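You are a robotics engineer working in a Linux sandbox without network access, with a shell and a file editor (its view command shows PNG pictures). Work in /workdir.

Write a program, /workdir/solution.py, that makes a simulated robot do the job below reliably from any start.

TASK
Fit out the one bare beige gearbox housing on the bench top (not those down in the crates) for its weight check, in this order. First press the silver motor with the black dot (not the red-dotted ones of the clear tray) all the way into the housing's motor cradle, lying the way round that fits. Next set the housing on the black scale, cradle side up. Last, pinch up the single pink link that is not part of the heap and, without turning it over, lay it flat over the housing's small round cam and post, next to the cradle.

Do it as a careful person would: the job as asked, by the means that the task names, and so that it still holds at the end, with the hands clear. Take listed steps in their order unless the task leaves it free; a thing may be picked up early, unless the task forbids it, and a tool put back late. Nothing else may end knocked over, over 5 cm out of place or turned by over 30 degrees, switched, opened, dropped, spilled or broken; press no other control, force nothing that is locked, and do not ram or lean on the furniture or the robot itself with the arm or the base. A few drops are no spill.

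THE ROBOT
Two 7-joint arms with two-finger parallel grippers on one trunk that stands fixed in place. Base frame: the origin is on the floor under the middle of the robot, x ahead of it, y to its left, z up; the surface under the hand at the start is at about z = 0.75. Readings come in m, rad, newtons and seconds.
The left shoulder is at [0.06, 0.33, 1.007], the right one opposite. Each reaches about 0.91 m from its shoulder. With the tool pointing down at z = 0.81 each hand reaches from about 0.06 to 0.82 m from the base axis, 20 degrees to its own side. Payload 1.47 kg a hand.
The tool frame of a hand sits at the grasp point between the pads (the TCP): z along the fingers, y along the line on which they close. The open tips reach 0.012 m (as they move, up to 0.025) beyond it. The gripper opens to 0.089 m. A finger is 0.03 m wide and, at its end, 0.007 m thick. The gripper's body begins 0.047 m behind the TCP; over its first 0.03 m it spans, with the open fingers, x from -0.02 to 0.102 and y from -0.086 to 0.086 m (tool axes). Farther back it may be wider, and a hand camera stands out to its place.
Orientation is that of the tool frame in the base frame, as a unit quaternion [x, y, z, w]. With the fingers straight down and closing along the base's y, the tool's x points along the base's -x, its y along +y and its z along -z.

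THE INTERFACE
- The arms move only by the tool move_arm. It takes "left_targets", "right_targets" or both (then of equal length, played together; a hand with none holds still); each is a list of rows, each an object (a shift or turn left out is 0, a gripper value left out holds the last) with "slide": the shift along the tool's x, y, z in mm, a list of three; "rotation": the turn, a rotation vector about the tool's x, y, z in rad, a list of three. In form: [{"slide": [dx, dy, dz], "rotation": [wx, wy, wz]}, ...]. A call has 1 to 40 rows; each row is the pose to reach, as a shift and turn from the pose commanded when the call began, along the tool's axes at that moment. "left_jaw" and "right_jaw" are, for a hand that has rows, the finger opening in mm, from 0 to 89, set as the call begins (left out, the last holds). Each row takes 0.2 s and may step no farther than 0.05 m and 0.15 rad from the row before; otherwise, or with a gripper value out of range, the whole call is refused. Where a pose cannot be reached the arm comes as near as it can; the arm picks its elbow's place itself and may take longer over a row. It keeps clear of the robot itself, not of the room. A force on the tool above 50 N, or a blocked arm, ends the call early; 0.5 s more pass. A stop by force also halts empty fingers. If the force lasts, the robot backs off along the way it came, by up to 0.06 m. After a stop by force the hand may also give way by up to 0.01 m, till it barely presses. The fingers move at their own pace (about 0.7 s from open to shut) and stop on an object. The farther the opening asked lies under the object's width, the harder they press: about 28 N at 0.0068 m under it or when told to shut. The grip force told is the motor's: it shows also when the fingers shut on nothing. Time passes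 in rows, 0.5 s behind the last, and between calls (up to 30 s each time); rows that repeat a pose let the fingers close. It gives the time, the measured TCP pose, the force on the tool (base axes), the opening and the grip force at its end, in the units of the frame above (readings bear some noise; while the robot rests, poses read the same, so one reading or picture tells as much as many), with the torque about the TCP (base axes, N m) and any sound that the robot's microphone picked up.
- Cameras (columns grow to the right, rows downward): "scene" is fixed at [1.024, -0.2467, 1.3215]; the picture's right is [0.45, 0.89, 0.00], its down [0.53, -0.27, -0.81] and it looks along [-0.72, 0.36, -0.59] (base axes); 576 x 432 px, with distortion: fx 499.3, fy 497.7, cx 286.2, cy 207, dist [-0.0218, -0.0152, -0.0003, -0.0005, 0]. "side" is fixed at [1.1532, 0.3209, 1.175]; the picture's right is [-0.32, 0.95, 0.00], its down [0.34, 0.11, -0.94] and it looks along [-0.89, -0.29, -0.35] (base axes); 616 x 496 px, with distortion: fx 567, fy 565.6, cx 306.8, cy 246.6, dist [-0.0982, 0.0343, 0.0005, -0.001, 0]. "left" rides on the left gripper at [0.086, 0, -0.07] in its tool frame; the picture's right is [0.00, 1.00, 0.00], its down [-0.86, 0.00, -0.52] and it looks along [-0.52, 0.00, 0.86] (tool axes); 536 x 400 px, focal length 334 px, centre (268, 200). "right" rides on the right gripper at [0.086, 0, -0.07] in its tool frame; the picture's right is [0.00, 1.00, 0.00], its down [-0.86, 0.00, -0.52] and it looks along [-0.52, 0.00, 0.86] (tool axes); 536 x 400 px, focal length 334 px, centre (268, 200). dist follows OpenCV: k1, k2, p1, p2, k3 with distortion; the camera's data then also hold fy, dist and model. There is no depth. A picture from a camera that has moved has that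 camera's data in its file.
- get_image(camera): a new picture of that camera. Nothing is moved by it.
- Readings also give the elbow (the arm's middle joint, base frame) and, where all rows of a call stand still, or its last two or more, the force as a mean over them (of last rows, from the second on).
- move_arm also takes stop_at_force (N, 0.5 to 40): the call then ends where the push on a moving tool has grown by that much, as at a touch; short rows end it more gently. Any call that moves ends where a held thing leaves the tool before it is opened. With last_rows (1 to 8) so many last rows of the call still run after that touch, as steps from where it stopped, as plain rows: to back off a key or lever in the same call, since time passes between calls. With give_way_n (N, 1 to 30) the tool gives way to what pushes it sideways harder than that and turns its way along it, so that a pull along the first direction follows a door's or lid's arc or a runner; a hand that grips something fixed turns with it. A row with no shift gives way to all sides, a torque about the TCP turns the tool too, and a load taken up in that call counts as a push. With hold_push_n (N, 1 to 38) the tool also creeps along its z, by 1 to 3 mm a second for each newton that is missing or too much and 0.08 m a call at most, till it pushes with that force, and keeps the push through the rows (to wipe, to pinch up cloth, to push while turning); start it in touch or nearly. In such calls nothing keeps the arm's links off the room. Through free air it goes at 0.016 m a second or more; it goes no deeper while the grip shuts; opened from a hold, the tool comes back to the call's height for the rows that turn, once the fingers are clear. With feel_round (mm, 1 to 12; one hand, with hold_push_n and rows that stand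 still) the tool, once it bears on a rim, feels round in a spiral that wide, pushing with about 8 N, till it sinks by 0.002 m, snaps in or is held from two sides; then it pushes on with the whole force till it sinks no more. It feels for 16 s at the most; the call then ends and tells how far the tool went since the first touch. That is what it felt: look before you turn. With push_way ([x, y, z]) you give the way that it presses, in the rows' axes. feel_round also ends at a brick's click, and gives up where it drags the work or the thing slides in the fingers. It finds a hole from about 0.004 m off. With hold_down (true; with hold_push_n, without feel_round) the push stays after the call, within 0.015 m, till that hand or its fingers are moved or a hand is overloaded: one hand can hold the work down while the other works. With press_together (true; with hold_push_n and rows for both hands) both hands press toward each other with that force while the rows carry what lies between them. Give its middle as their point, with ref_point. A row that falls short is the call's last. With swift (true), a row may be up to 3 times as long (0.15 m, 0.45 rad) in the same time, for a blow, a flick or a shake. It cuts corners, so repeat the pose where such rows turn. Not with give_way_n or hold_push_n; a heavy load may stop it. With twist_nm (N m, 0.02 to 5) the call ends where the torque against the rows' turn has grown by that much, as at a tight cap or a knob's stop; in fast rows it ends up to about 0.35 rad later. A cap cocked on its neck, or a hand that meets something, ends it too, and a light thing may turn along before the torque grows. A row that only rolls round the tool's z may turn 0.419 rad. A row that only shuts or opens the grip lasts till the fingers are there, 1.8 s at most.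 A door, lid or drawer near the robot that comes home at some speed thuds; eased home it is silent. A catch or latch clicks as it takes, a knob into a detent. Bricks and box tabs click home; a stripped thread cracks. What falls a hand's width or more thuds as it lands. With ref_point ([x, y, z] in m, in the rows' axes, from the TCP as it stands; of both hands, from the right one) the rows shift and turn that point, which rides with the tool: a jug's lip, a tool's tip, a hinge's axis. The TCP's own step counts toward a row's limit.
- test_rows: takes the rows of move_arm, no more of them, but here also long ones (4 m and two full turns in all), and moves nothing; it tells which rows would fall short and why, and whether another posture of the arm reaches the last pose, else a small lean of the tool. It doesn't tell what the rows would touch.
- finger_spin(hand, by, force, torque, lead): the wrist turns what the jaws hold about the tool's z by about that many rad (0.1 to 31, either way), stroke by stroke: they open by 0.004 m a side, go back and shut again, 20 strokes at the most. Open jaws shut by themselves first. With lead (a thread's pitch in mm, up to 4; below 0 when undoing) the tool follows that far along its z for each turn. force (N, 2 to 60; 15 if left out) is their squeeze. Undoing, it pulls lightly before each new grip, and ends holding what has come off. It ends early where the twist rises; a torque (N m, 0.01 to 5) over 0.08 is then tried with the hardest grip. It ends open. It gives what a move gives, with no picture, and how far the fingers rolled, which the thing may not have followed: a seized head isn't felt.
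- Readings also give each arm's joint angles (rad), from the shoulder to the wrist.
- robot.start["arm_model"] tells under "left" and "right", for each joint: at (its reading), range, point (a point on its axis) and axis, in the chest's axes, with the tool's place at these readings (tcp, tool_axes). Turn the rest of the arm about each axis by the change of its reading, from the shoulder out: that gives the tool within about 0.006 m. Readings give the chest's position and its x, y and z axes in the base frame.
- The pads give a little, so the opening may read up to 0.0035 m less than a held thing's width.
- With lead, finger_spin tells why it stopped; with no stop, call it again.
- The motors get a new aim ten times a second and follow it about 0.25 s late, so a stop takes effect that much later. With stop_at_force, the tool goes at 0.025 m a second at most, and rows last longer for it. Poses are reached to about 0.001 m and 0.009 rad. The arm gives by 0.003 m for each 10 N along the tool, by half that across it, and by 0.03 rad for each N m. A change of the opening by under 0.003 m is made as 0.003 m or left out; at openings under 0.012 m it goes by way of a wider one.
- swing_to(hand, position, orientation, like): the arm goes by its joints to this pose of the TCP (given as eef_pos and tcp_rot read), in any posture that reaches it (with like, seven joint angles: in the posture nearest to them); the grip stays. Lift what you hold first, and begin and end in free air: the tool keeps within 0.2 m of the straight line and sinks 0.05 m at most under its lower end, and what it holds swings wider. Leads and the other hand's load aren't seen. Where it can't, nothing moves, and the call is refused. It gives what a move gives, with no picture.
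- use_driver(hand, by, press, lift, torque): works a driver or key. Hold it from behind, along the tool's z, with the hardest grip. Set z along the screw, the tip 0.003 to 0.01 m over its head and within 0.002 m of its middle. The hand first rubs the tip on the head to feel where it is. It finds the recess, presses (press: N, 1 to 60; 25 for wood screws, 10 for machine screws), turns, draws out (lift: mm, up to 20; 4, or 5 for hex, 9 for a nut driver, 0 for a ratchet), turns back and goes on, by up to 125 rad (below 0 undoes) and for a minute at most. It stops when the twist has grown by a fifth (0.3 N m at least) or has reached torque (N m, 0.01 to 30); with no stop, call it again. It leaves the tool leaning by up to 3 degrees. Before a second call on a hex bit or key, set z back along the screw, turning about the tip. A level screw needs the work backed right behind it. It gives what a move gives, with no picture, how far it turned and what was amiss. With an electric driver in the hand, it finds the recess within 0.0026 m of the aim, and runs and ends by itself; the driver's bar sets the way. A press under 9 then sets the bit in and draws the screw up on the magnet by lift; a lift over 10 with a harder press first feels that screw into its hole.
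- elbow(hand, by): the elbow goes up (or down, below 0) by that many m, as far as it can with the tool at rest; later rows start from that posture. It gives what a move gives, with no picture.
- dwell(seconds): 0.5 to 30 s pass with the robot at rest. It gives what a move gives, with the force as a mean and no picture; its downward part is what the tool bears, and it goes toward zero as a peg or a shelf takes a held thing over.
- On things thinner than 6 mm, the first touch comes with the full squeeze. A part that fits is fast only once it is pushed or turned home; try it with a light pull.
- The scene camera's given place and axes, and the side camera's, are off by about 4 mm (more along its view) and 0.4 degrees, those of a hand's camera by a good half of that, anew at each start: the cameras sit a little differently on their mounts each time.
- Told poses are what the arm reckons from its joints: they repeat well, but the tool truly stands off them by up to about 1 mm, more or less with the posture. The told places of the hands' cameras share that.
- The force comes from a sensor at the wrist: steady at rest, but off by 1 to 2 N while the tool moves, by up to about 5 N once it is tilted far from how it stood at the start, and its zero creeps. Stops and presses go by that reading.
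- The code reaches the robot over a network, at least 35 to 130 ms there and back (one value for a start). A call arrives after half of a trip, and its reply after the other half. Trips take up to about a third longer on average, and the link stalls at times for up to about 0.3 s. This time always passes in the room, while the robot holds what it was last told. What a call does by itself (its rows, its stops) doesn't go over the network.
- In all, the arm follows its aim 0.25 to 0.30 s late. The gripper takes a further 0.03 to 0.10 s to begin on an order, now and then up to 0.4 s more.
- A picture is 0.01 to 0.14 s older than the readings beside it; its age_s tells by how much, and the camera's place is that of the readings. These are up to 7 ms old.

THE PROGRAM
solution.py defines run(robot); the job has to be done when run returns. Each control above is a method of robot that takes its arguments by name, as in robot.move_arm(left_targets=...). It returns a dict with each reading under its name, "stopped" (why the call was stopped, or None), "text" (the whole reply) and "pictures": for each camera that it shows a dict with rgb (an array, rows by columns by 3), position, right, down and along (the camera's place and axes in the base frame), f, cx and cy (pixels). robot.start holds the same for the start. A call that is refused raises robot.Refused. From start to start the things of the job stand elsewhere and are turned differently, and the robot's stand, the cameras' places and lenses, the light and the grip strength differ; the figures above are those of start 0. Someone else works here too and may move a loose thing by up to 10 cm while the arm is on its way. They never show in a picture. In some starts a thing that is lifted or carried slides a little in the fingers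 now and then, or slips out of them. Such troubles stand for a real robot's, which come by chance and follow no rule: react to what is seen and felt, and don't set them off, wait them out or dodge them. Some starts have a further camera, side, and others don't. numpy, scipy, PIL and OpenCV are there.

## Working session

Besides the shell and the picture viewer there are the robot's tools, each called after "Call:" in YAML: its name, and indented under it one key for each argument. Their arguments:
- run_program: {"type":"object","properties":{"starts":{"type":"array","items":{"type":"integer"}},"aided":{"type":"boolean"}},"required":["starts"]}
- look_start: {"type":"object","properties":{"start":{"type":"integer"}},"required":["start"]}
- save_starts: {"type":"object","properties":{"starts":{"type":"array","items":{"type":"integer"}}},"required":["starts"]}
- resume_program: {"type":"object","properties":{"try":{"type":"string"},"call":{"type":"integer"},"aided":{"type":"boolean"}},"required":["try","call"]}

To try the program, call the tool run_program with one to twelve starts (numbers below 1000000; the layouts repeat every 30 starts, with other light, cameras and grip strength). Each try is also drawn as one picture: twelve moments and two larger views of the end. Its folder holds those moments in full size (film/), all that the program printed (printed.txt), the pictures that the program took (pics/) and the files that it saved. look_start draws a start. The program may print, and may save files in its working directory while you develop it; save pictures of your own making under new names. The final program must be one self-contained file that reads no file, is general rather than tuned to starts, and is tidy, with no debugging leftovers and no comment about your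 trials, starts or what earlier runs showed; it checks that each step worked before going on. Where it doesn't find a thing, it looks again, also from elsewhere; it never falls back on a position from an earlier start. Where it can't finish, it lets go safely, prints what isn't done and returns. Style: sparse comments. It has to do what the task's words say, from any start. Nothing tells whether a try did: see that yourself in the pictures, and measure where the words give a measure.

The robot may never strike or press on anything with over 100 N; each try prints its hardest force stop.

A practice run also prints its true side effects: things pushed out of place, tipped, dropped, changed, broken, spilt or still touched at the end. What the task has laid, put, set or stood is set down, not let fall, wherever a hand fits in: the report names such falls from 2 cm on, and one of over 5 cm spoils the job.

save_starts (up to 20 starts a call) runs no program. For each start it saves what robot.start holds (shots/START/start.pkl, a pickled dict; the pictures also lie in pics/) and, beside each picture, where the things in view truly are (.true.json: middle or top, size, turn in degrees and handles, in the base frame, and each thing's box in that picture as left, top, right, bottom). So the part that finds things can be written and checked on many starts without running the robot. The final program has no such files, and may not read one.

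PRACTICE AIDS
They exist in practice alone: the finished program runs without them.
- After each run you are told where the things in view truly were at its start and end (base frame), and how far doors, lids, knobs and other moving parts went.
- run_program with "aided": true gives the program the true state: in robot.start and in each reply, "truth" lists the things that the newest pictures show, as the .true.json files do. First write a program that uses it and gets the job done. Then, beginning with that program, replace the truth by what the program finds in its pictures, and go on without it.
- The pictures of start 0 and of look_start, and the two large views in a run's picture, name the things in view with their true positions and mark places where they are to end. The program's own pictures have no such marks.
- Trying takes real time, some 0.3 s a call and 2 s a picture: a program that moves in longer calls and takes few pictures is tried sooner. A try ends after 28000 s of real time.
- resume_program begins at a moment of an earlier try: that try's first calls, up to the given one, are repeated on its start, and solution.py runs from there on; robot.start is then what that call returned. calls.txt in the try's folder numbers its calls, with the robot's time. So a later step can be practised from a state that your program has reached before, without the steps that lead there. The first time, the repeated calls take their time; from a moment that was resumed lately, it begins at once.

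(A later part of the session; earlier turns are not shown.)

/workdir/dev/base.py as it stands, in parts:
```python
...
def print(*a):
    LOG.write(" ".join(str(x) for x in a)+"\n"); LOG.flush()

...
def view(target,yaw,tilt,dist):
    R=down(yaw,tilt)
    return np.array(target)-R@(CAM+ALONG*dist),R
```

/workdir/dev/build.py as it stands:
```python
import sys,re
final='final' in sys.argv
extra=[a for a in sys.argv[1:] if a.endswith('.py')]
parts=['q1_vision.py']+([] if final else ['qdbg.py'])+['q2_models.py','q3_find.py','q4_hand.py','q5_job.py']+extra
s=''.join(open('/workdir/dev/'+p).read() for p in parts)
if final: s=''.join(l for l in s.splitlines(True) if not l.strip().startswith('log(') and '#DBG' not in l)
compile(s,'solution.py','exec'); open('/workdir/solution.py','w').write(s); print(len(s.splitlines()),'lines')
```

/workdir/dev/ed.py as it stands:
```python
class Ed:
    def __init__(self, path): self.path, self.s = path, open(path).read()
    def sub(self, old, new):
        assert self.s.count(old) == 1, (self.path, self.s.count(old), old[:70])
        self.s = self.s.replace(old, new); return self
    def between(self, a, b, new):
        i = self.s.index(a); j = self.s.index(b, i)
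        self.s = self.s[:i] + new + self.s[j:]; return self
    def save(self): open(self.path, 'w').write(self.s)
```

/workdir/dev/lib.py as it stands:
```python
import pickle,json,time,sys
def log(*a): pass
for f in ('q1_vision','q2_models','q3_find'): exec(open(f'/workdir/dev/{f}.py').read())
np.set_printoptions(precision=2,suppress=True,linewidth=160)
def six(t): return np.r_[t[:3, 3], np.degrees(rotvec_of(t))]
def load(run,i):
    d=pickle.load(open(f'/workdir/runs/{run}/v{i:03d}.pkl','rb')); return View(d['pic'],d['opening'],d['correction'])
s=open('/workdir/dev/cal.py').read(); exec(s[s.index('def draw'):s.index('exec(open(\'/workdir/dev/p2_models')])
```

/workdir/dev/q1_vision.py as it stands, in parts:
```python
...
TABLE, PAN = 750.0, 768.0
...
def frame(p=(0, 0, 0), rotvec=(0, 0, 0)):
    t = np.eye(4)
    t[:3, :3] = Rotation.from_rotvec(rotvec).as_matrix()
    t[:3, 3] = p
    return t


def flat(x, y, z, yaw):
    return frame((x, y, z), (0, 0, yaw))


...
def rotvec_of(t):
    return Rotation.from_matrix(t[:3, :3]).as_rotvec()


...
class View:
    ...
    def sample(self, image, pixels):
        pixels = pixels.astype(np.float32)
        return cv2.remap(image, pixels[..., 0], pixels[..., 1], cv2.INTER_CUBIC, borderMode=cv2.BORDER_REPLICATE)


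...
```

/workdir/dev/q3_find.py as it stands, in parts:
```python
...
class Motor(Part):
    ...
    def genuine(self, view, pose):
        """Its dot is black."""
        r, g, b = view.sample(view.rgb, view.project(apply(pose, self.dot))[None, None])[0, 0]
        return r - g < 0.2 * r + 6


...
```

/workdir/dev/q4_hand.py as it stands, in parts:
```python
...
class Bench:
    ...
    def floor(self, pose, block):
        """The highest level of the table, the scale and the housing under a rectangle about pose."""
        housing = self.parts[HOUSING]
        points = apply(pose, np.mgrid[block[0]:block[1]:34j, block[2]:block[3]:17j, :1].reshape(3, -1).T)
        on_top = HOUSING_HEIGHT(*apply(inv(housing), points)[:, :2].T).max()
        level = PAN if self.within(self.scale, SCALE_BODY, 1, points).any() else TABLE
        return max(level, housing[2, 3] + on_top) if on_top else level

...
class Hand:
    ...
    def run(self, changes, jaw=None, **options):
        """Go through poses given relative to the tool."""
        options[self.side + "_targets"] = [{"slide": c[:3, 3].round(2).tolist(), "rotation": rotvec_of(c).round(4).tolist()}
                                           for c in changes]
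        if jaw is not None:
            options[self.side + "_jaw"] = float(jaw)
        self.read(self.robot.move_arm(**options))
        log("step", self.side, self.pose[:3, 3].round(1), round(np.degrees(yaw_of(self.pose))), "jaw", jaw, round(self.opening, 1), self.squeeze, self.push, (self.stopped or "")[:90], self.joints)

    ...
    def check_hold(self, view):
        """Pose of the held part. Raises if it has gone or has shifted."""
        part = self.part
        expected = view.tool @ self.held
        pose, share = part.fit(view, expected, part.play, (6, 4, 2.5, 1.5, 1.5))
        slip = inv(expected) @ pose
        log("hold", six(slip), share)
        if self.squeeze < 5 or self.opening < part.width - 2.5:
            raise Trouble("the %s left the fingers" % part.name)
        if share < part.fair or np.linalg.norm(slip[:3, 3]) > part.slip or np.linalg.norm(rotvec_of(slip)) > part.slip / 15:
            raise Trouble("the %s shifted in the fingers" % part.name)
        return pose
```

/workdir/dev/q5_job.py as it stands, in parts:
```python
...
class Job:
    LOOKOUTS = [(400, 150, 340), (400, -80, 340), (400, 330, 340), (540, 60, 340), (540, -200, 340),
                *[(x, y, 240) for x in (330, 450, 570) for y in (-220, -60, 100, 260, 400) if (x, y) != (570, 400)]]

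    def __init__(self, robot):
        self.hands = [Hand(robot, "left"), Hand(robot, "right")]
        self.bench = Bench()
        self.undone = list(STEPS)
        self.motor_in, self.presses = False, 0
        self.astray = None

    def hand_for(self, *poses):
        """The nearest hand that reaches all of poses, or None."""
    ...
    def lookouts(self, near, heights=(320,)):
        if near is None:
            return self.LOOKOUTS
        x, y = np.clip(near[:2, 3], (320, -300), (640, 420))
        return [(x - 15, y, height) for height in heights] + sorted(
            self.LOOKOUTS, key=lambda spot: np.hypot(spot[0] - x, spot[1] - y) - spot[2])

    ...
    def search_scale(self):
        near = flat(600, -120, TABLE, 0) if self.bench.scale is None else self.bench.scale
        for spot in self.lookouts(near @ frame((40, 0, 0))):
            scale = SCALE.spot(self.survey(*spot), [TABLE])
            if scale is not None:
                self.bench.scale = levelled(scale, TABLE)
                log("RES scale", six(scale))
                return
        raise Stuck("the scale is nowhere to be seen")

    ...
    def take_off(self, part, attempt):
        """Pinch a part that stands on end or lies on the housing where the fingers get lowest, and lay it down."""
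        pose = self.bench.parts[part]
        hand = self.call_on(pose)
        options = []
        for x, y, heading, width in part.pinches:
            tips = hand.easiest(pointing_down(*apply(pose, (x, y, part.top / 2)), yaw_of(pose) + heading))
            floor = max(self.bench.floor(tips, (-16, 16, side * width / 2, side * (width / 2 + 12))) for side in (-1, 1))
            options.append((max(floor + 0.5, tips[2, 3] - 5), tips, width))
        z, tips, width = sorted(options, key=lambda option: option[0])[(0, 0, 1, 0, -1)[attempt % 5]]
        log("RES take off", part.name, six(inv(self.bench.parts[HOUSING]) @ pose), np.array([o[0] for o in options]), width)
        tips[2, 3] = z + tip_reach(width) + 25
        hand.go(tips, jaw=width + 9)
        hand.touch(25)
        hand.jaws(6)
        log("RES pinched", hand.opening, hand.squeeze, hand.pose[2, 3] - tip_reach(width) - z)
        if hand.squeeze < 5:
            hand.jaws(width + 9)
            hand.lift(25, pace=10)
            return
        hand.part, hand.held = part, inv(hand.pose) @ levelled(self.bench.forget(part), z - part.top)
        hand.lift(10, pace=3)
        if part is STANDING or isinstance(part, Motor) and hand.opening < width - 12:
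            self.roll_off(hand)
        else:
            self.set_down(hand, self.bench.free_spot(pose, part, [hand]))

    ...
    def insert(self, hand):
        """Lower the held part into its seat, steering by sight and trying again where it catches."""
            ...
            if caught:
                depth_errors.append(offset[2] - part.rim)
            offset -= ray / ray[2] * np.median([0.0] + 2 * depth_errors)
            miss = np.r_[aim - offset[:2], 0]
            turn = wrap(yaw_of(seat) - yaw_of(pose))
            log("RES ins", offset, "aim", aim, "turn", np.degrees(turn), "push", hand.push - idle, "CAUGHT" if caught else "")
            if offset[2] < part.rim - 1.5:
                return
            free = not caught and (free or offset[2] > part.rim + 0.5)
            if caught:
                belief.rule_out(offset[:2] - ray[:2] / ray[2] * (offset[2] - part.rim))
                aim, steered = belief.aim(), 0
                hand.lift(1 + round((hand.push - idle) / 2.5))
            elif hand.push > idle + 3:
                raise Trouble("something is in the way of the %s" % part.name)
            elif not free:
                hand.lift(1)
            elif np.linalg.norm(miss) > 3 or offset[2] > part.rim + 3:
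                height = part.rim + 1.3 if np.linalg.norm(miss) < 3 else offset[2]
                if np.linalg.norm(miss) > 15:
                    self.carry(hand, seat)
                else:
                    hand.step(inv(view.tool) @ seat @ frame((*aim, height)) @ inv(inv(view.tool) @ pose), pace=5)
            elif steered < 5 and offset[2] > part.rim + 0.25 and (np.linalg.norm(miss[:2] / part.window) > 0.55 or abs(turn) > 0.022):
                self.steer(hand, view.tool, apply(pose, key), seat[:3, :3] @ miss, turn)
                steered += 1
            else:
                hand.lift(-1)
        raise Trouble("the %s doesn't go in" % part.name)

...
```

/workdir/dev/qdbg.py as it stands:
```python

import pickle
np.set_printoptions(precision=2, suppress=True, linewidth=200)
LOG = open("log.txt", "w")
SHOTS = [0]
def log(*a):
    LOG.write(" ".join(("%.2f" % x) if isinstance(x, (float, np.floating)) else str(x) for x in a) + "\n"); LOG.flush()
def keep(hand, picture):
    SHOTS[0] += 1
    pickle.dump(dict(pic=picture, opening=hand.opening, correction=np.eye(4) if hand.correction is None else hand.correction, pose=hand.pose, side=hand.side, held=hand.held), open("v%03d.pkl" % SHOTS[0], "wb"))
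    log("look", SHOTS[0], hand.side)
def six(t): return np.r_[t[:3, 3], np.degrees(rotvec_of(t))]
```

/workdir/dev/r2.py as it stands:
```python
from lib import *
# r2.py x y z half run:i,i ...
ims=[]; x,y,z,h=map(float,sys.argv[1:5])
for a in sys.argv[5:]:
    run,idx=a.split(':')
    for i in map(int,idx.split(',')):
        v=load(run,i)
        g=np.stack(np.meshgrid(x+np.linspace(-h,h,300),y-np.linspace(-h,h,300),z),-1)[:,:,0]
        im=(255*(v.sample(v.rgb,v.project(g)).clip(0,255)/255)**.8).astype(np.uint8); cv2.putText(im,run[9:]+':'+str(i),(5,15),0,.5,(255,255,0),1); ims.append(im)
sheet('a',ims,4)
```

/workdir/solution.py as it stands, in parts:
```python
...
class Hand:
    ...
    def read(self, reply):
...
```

```bash
cd /workdir/dev; L=../runs/042_start70/log.txt; grep -E "RES ins |TROUB|RES picked|follow housing" $L | sed 's/RES //; s/  */ /g' | awk '/^follow/{f=$0; next} /CAUGHT/{print $0, substr(f,15,16); next} !/^ins/{print}' | cut -c1-120 | head -40; sed -n '/^look 96/,/^look 104/p' $L | sed 's/  */ /g' | grep -v "^spot" | cut -c1-135; python r2.py 337 224 762 35 042_start70:96,97,98,99,100
```

```text
picked motor 36.40 22.60 [-0. -0.25 0.56 -0. 0.01 0.63] 0.92
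ins [0.32 0.71 9.4 ] aim [0. 0.] turn 0.25 push 2.50 CAUGHT  [314.85 193.51 
ins [-0.14 0.21 9.74] aim [0. 0.] turn -0.63 push 1.50 CAUGHT  [314.33 193.97 
ins [-0.26 0.23 9.61] aim [0. 0.] turn -0.47 push 2.50 CAUGHT  [314.2 193.8 74
ins [0.5 0.34 9.64] aim [ 0. -0.1] turn -0.90 push 1.80 CAUGHT  [314.19 193.3 7
TROUBLE the motor shifted in the fingers
picked motor 36.40 27.80 [ 0.07 -0.29 0.09 0. -0.01 0.41] 0.87
ins [-0.11 0.1 9.4 ] aim [0. 0.] turn 0.61 push 2.60 CAUGHT  [313.55 193.28 
ins [ 0.09 -0.1 9.27] aim [ 0. -0.1] turn 0.77 push 2.30 CAUGHT  [313.45 193.2 7
ins [0.55 0.06 9.39] aim [0. 0.] turn 0.75 push 1.60 CAUGHT  [313.46 193.62 
ins [-0.38 0.86 9.39] aim [-0.1 -0.2] turn -0.08 push 2.30 CAUGHT  [313.14 193.48 
ins [ 0.12 -0.05 9.31] aim [-0.1 -0.2] turn -0.10 push 2.80 CAUGHT  [313.49 193.73 
ins [0.28 0.28 9.16] aim [0. 0.3] turn -0.08 push 2.60 CAUGHT  [313.49 193.67 
TROUBLE the motor doesn't sit right
picked motor 36.40 23.00 [ 0.17 -0.28 0.41 0.01 0. 0.72] 0.88
ins [0.34 0.13 9.4 ] aim [0. 0.] turn 0.03 push 1.60 CAUGHT  [290.95 238.73 
ins [ 0.11 -0.1 9.4 ] aim [ 0. -0.1] turn 0.08 push 1.50 CAUGHT  [290.79 238.97 
ins [-0.17 0. 9.4 ] aim [-0.1 0. ] turn 0.12 push 2.90 CAUGHT  [290.51 238.98 
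picked housing 52.00 23.60 [-0.16 0.2 0.24 -0.11 -0. -0.08] 0.87
TROUBLE the housing shifted in the fingers
picked housing 52.00 22.60 [-0.1 0.1 0.04 -0.19 0.03 -0.01] 0.79
picked link 29.20 27.50 [ 0.57 -0.1 -0. 0.01 0. 0.06] 0.88
ins [-0.32 0.43 3.55] aim [0. 0.] turn 0.12 push 1.40 CAUGHT  [ 577.02 -67.83
ins [-0.02 0.55 3.32] aim [0. 0.] turn -0.18 push 3.70 CAUGHT  [ 577.09 -67.39
ins [-0.36 -0.05 3.55] aim [0. 0.] turn -0.30 push 2.00 CAUGHT  [ 576.73 -67.65
look 96 left
hold [-0.09 -0.04 0. 0.01 -0. 0.47] 0.95
follow housing [313.43 193.7 749.55 -0.01 0.03 -64.68] 0.95
RES ins [ 0.16 -0.21 9.26] aim [ 0. -0.3] turn 0.02 push 0.80 
step left [338.2 223.8 790.5] -66 jaw None 36.40 27.40 -0.20 [ 0.92 -0.24 -0.63 2.86 -0.28 0.49 -0.59]
look 97 left
hold [-0.1 -0.04 0. 0.01 0. 0.43] 0.91
follow housing [313.08 194.3 749.57 -0.06 -0.01 -63.99] 0.93
RES ins [ 1.05 -0.31 8.11] aim [ 0. -0.3] turn 0.75 push -0.10 
step left [338.3 223.7 789.5] -66 jaw None 36.40 27.70 -0.10 [ 0.92 -0.24 -0.63 2.86 -0.27 0.48 -0.59]
look 98 left
hold [-0.1 -0.04 0. 0.01 -0. 0.45] 0.89
follow housing [313.18 194.9 749.77 -0.03 0.02 -63.71] 0.93
RES ins [ 1.57 -0.27 7.06] aim [ 0. -0.3] turn 1.00 push 0.00 
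step left [338.3 223.5 789.5] -66 jaw None 36.40 27.70 0.10 stopped in row 2 (left hand): the force on the tool changed by as much as w
step left [338.3 223.5 789.5] -66 jaw 41.90 41.60 0.10 0.10 [ 0.92 -0.24 -0.63 2.86 -0.27 0.48 -0.59]
step left [338.5 223.9 809.3] -66 jaw None 41.60 0.20 -0.30 [ 0.89 -0.32 -0.59 2.85 -0.31 0.58 -0.57]
step left [338.9 223.8 874.8] -66 jaw None 41.60 0.00 0.20 [ 0.84 -0.53 -0.51 2.77 -0.32 0.87 -0.54]
step left [305.4 194.8 875.4] 26 jaw 68.00 67.60 0.00 0.20 [ 0.58 -0.55 -0.09 2.82 -0.05 0.87 1. ]
step left [305.3 195.7 802.6] 26 jaw 68.00 67.60 0.10 -0.20 [ 0.57 -0.31 -0.08 2.91 -0.06 0.55 1. ]
look 99 left
follow housing [313.12 194.73 749.63 0.02 -0.03 -63.75] 0.89
RES seated? motor [-0. -0.01 2.76 -2.69 0.21 -1.73] 0.23
RES seated? link [ 1.76 2.14 -0. 0. 0. 1.61] 0.02
RES inspect [313.12 194.73 749.63 0.02 -0.03 -63.75] dict_values([False, np.False_, False])
RES TROUBLE the motor doesn't sit right
step left [305. 195.2 832.7] 26 jaw None 67.60 0.20 -0.10 [ 0.59 -0.43 -0.1 2.88 -0.07 0.69 1.02]
step left [305.1 195.4 874.5] 26 jaw None 67.60 0.00 -0.30 [ 0.59 -0.55 -0.09 2.82 -0.07 0.87 1.01]
step left [287.8 221.8 875.7] 2 jaw 89 88.40 0.10 0.30 [ 1.48 -1.68 -0.91 3.16 -1.41 1.62 1.49]
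step left [287.5 222.5 874.3] 2 jaw 89 88.40 0.10 0.10 [ 1.62 -1.87 -0.98 3.16 -1.51 1.86 1.51]
look 100 left
follow housing [313.2 194.57 749.44 0.01 -0.03 -63.73] 0.93
 0.3 0.29 0.29 0.29 0.29 0.29 0.29 0.29 0.28 0.28 0.28 0.27 0.27 0.26 0.26 0.25 0.25 0.24 0.24 0.24 0.21]
RES found Motor [337.05 224.29 760.45 -0. 0. -67.16] 0.00
step left [305.8 194.6 874.6] 26 jaw 68.00 67.60 0.10 -0.10 [ 1.9 -1.59 -1.13 2.69 -1.18 1.78 1.94]
step left [305.4 194.2 802.2] 26 jaw 68.00 67.60 0.10 -0.20 [ 1.84 -1.63 -1.4 2.77 -1.44 1.69 1.93]
look 101 left
follow housing [313.14 194.74 749.58 -0.01 -0.03 -63.64] 0.88
RES seated? motor [-0. -0.01 2.51 -1.69 -0.17 -1.26] 0.26
RES seated? link [-1.61 0.47 0. 0.01 0.02 9.11] 0.01
RES inspect [313.14 194.74 749.58 -0.01 -0.03 -63.64] dict_values([False, np.False_, False])
RES take off motor [-15.85 34.55 10.87 -0.01 0.03 -3.52] [763.58 769.63 769.63] 36.40
step left [304.7 194.4 875. ] 26 jaw None 67.60 0.00 -0.40 [ 1.9 -1.6 -1.13 2.7 -1.19 1.78 1.95]
step left [338.2 225. 874.7] -67 jaw 45.40 45.60 0.10 -0.10 [ 1.87 -1.71 -1.14 2.63 -1.25 1.9 0.21]
step left [336.3 224.1 813.7] -67 jaw 45.40 45.60 0.10 -0.10 [ 1.78 -1.69 -1.36 2.71 -1.43 1.77 0.18]
step left [336.2 224.3 787.9] -67 jaw None 45.60 0.10 0.50 [ 1.75 -1.7 -1.46 2.73 -1.52 1.74 0.16]
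step left [338.5 224.4 791.6] -67 jaw 6 28.00 28.10 7.90 [ 1.75 -1.7 -1.45 2.72 -1.51 1.74 0.16]
RES pinched 28.00 28.10 3.35
step left [336.7 223.6 798.5] -67 jaw None 28.00 27.90 -0.40 [ 1.76 -1.69 -1.42 2.72 -1.48 1.75 0.17]
step left [320.7 270.8 816.6] -67 jaw None 28.00 28.10 -0.40 [ 1.52 -1.67 -1.33 2.81 -1.38 1.74 0.02]
step left [320.6 269.9 792.8] -67 jaw None 28.00 28.00 0.20 stopped in row 18 (left hand): the force on the tool changed by as much as 
step left [320.7 269.9 792.8] -67 jaw 48.00 48.00 0.10 0.20 [ 1.5 -1.67 -1.44 2.83 -1.48 1.7 0.02]
step left [320.6 270.1 820. ] -67 jaw None 48.00 0.10 0.00 [ 1.52 -1.65 -1.32 2.81 -1.37 1.73 0.03]
step left [320.8 270.2 875. ] -67 jaw None 48.00 0.00 0.10 [ 1.59 -1.63 -1.11 2.74 -1.18 1.8 0.05]
step left [286. 269.2 876.7] -21 jaw 89 88.80 0.10 0.10 [ 1.18 -2.02 -1.01 3.16 -1.34 1.79 0.73]
step left [285.5 269.3 876.6] -21 jaw 89 88.80 0.10 0.20 [ 1.19 -2.01 -1. 3.16 -1.33 1.78 0.75]
look 102 left
follow housing [312.01 196.1 749.83 0. -0. -68.83] 0.06
 0.3 0.3 0.29 0.29 0.29 0.29 0.29 0.29 0.28 0.28 0.28 0.27 0.27 0.26 0.25 0.24 0.24 0.23 0.18 0.14]
RES found Motor [315.72 269.6 751.2 -0. 0. -65.5 ] 0.00
step left [285. 238.5 875.4] 26 jaw 68.00 68.00 0.00 0.00 [ 1.52 -1.4 -1.04 2.83 -1.01 1.56 1.71]
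step left [284.9 238.7 803.1] 26 jaw 68.00 68.00 0.00 0.20 [ 1.5 -1.35 -1.33 2.91 -1.29 1.41 1.74]
look 103 left
follow housing [292.52 238.7 749.57 0.01 -0.03 -63.48] 0.87
RES seated? motor [-0. -0.01 2.72 -4.95 -1.16 -0.83] 0.24
RES seated? link [-0.2 -2.06 0. 0. -0. 0.43] 0.04
RES inspect [292.52 238.7 749.57 0.01 -0.03 -63.48] dict_values([False, np.False_, False])
RES take off motor [-17.29 34.55 1.62 -0.03 0.02 -2.02] [763.57 769.62 769.62] 36.40
step left [284.6 238.4 875. ] 26 jaw None 68.00 0.00 -0.10 [ 1.52 -1.4 -1.03 2.83 -1.01 1.56 1.71]
step left [316.5 270.1 874.6] -65 jaw 45.40 44.80 0.10 -0.20 [ 1.61 -1.68 -1.11 2.74 -1.18 1.84 0.09]
step left [315.1 269.8 813.4] -65 jaw 45.40 44.80 0.10 0.00 [ 1.51 -1.64 -1.34 2.82 -1.38 1.71 0.06]
step left [315.6 269.9 787.9] -65 jaw None 44.80 0.00 0.00 [ 1.49 -1.65 -1.45 2.84 -1.48 1.68 0.05]
step left [316.1 269.7 789.1] -65 jaw 6 36.80 27.90 2.90 [ 1.49 -1.65 -1.45 2.84 -1.48 1.68 0.05]
RES pinched 36.80 27.90 0.86
step left [315.1 269.5 798.4] -65 jaw None 36.80 27.90 -0.20 [ 1.5 -1.64 -1.41 2.83 -1.44 1.69 0.05]
step left [307.5 318.4 814.2] -65 jaw None 36.80 27.90 -0.20 [ 1.28 -1.7 -1.33 2.87 -1.37 1.76 -0.13]
step left [307.7 318.7 782.9] -65 jaw None 36.80 27.50 -0.30 stopped in row 23 (left hand): the force on the tool changed by as much as
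step left [307.7 318.7 782.8] -65 jaw 48.00 47.60 0.10 -0.10 [ 1.25 -1.69 -1.47 2.89 -1.51 1.71 -0.14]
step left [307.4 318.1 810. ] -65 jaw None 47.60 0.00 -0.10 [ 1.27 -1.68 -1.35 2.87 -1.39 1.74 -0.13]
step left [307.2 318. 875.3] -65 jaw None 47.60 0.00 -0.20 [ 1.36 -1.66 -1.08 2.79 -1.14 1.82 -0.1 ]
step left [284. 318.2 876. ] -26 jaw 89 88.40 0.00 0.20 [ 0.82 -2.02 -1.04 3.16 -1.24 1.72 0.35]
step left [284.1 318.4 875.9] -25 jaw 89 88.40 0.00 0.00 [ 0.83 -2.02 -1.03 3.16 -1.24 1.72 0.36]
look 104 left
```

View /workdir/dev/a.png

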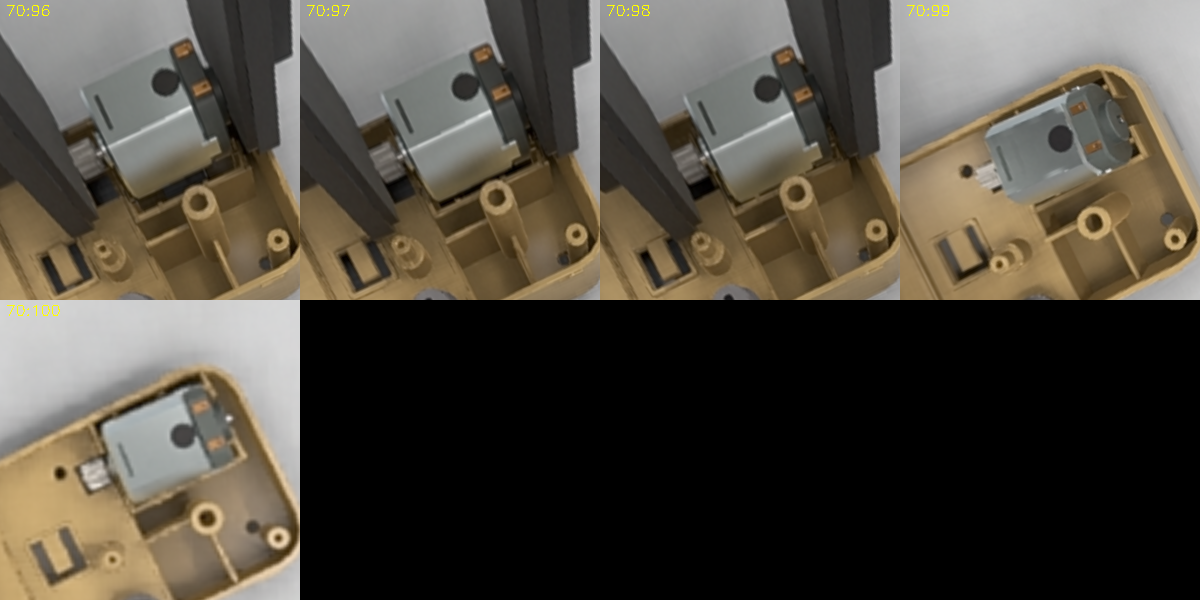

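```bash
cd /workdir/dev; python build.py final; cat > lint.py <<'E'
import ast,collections,re
s=open('/workdir/solution.py').read(); t=ast.parse(s)
for i,l in enumerate(s.splitlines(),1):
    if len(l)>120: print('long',i,len(l),l.strip()[:70])
loads=collections.Counter(); stores={}
for n in ast.walk(t):
    if isinstance(n,ast.Name): (loads.update([n.id]) if isinstance(n.ctx,ast.Load) else stores.setdefault(n.id,n.lineno))
    elif isinstance(n,ast.Attribute): (loads.update([n.attr]) if isinstance(n.ctx,ast.Load) else stores.setdefault(n.attr,n.lineno))
    elif isinstance(n,(ast.FunctionDef,ast.ClassDef)): stores.setdefault(n.name,n.lineno)
print('unused',[(k,v) for k,v in stores.items() if not loads[k] and k!='_'])
for f in ast.walk(t):
    if isinstance(f,ast.FunctionDef):
        ld={n.id for n in ast.walk(f) if isinstance(n,ast.Name) and isinstance(n.ctx,ast.Load)}
        st={n.id for n in ast.walk(f) if isinstance(n,ast.Name) and isinstance(n.ctx,ast.Store)}|{a.arg for a in f.args.args}
        u=st-ld-{'_','self'}
        if u: print(f.name,f.lineno,u)
print(len(re.findall(r'^\s*#',s,re.M)),'comment lines',s.count('"""')//2,'docstrings')
E
python lint.py
```

```text
1403 lines
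long 800 124 options[self.side + "_targets"] = [{"slide": c[:3, 3].round(2).tolist(
long 913 124 if share < part.fair or np.linalg.norm(slip[:3, 3]) > part.slip or np.
long 1149 121 floor = max(self.bench.floor(tips, (-16, 16, side * width / 2, side * 
long 1272 134 elif steered < 5 and offset[2] > part.rim + 0.25 and (np.linalg.norm(m
unused [('__init__', 139)]
sweep 440 {'score'}
genuine 514 {'view', 'pose'}
genuine 543 {'b'}
spot 566 {'levels'}
signs 596 {'light'}
spot 636 {'levels'}
13 comment lines 70 docstrings
```

```bash
cd /workdir/dev; cat > /tmp/e.py <<'E'
import sys; sys.path.insert(0,'/workdir/dev')
from ed import Ed
Ed('/workdir/dev/q4_hand.py').sub('''        options[self.side + "_targets"] = [{"slide": c[:3, 3].round(2).tolist(), "rotation": rotvec_of(c).round(4).tolist()}
                                           for c in changes]
''','''        options[self.side + "_targets"] = [
            {"slide": c[:3, 3].round(2).tolist(), "rotation": rotvec_of(c).round(4).tolist()} for c in changes]
''').sub('''        if share < part.fair or np.linalg.norm(slip[:3, 3]) > part.slip or np.linalg.norm(rotvec_of(slip)) > part.slip / 15:
''','''        if share < part.fair or max(np.linalg.norm(slip[:3, 3]), 15 * np.linalg.norm(rotvec_of(slip))) > part.slip:
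''').save()
Ed('/workdir/dev/q5_job.py').sub('''            floor = max(self.bench.floor(tips, (-16, 16, side * width / 2, side * (width / 2 + 12))) for side in (-1, 1))
''','''            floor = max(self.bench.floor(tips, (-16, 16, s * width / 2, s * (width / 2 + 12))) for s in (-1, 1))
''').sub('''            elif steered < 5 and offset[2] > part.rim + 0.25 and (np.linalg.norm(miss[:2] / part.window) > 0.55 or abs(turn) > 0.022):
''','''            elif steered < 5 and offset[2] > part.rim + 0.25 and not lined_up:
''').sub('''            free = not caught and (free or offset[2] > part.rim + 0.5)
''','''            free = not caught and (free or offset[2] > part.rim + 0.5)
            lined_up = np.linalg.norm(miss[:2] / part.window) <= 0.55 and abs(turn) <= 0.022
''').sub('''        near = flat(600, -120, TABLE, 0) if self.bench.scale is None else self.bench.scale
        for spot in self.lookouts(near @ frame((40, 0, 0))):
''','''        near = self.FAR_RIGHT if self.bench.scale is None else self.bench.scale @ frame((40, 0, 0))
        for spot in self.lookouts(near):
''').sub('''if (x, y) != (570, 400)]]
''','''if (x, y) != (570, 400)]]
    FAR_RIGHT = frame((640, -120, TABLE))
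''').save()
Ed('/workdir/dev/q3_find.py').sub('r, g, b = view.sample(view.rgb','r, g, _ = view.sample(view.rgb').save()
E
python /tmp/e.py; python build.py final; python lint.py; python build.py
```

```text
1405 lines
unused [('__init__', 139)]
sweep 440 {'score'}
genuine 514 {'view', 'pose'}
spot 566 {'levels'}
signs 596 {'light'}
spot 636 {'levels'}
13 comment lines 70 docstrings
1439 lines
```

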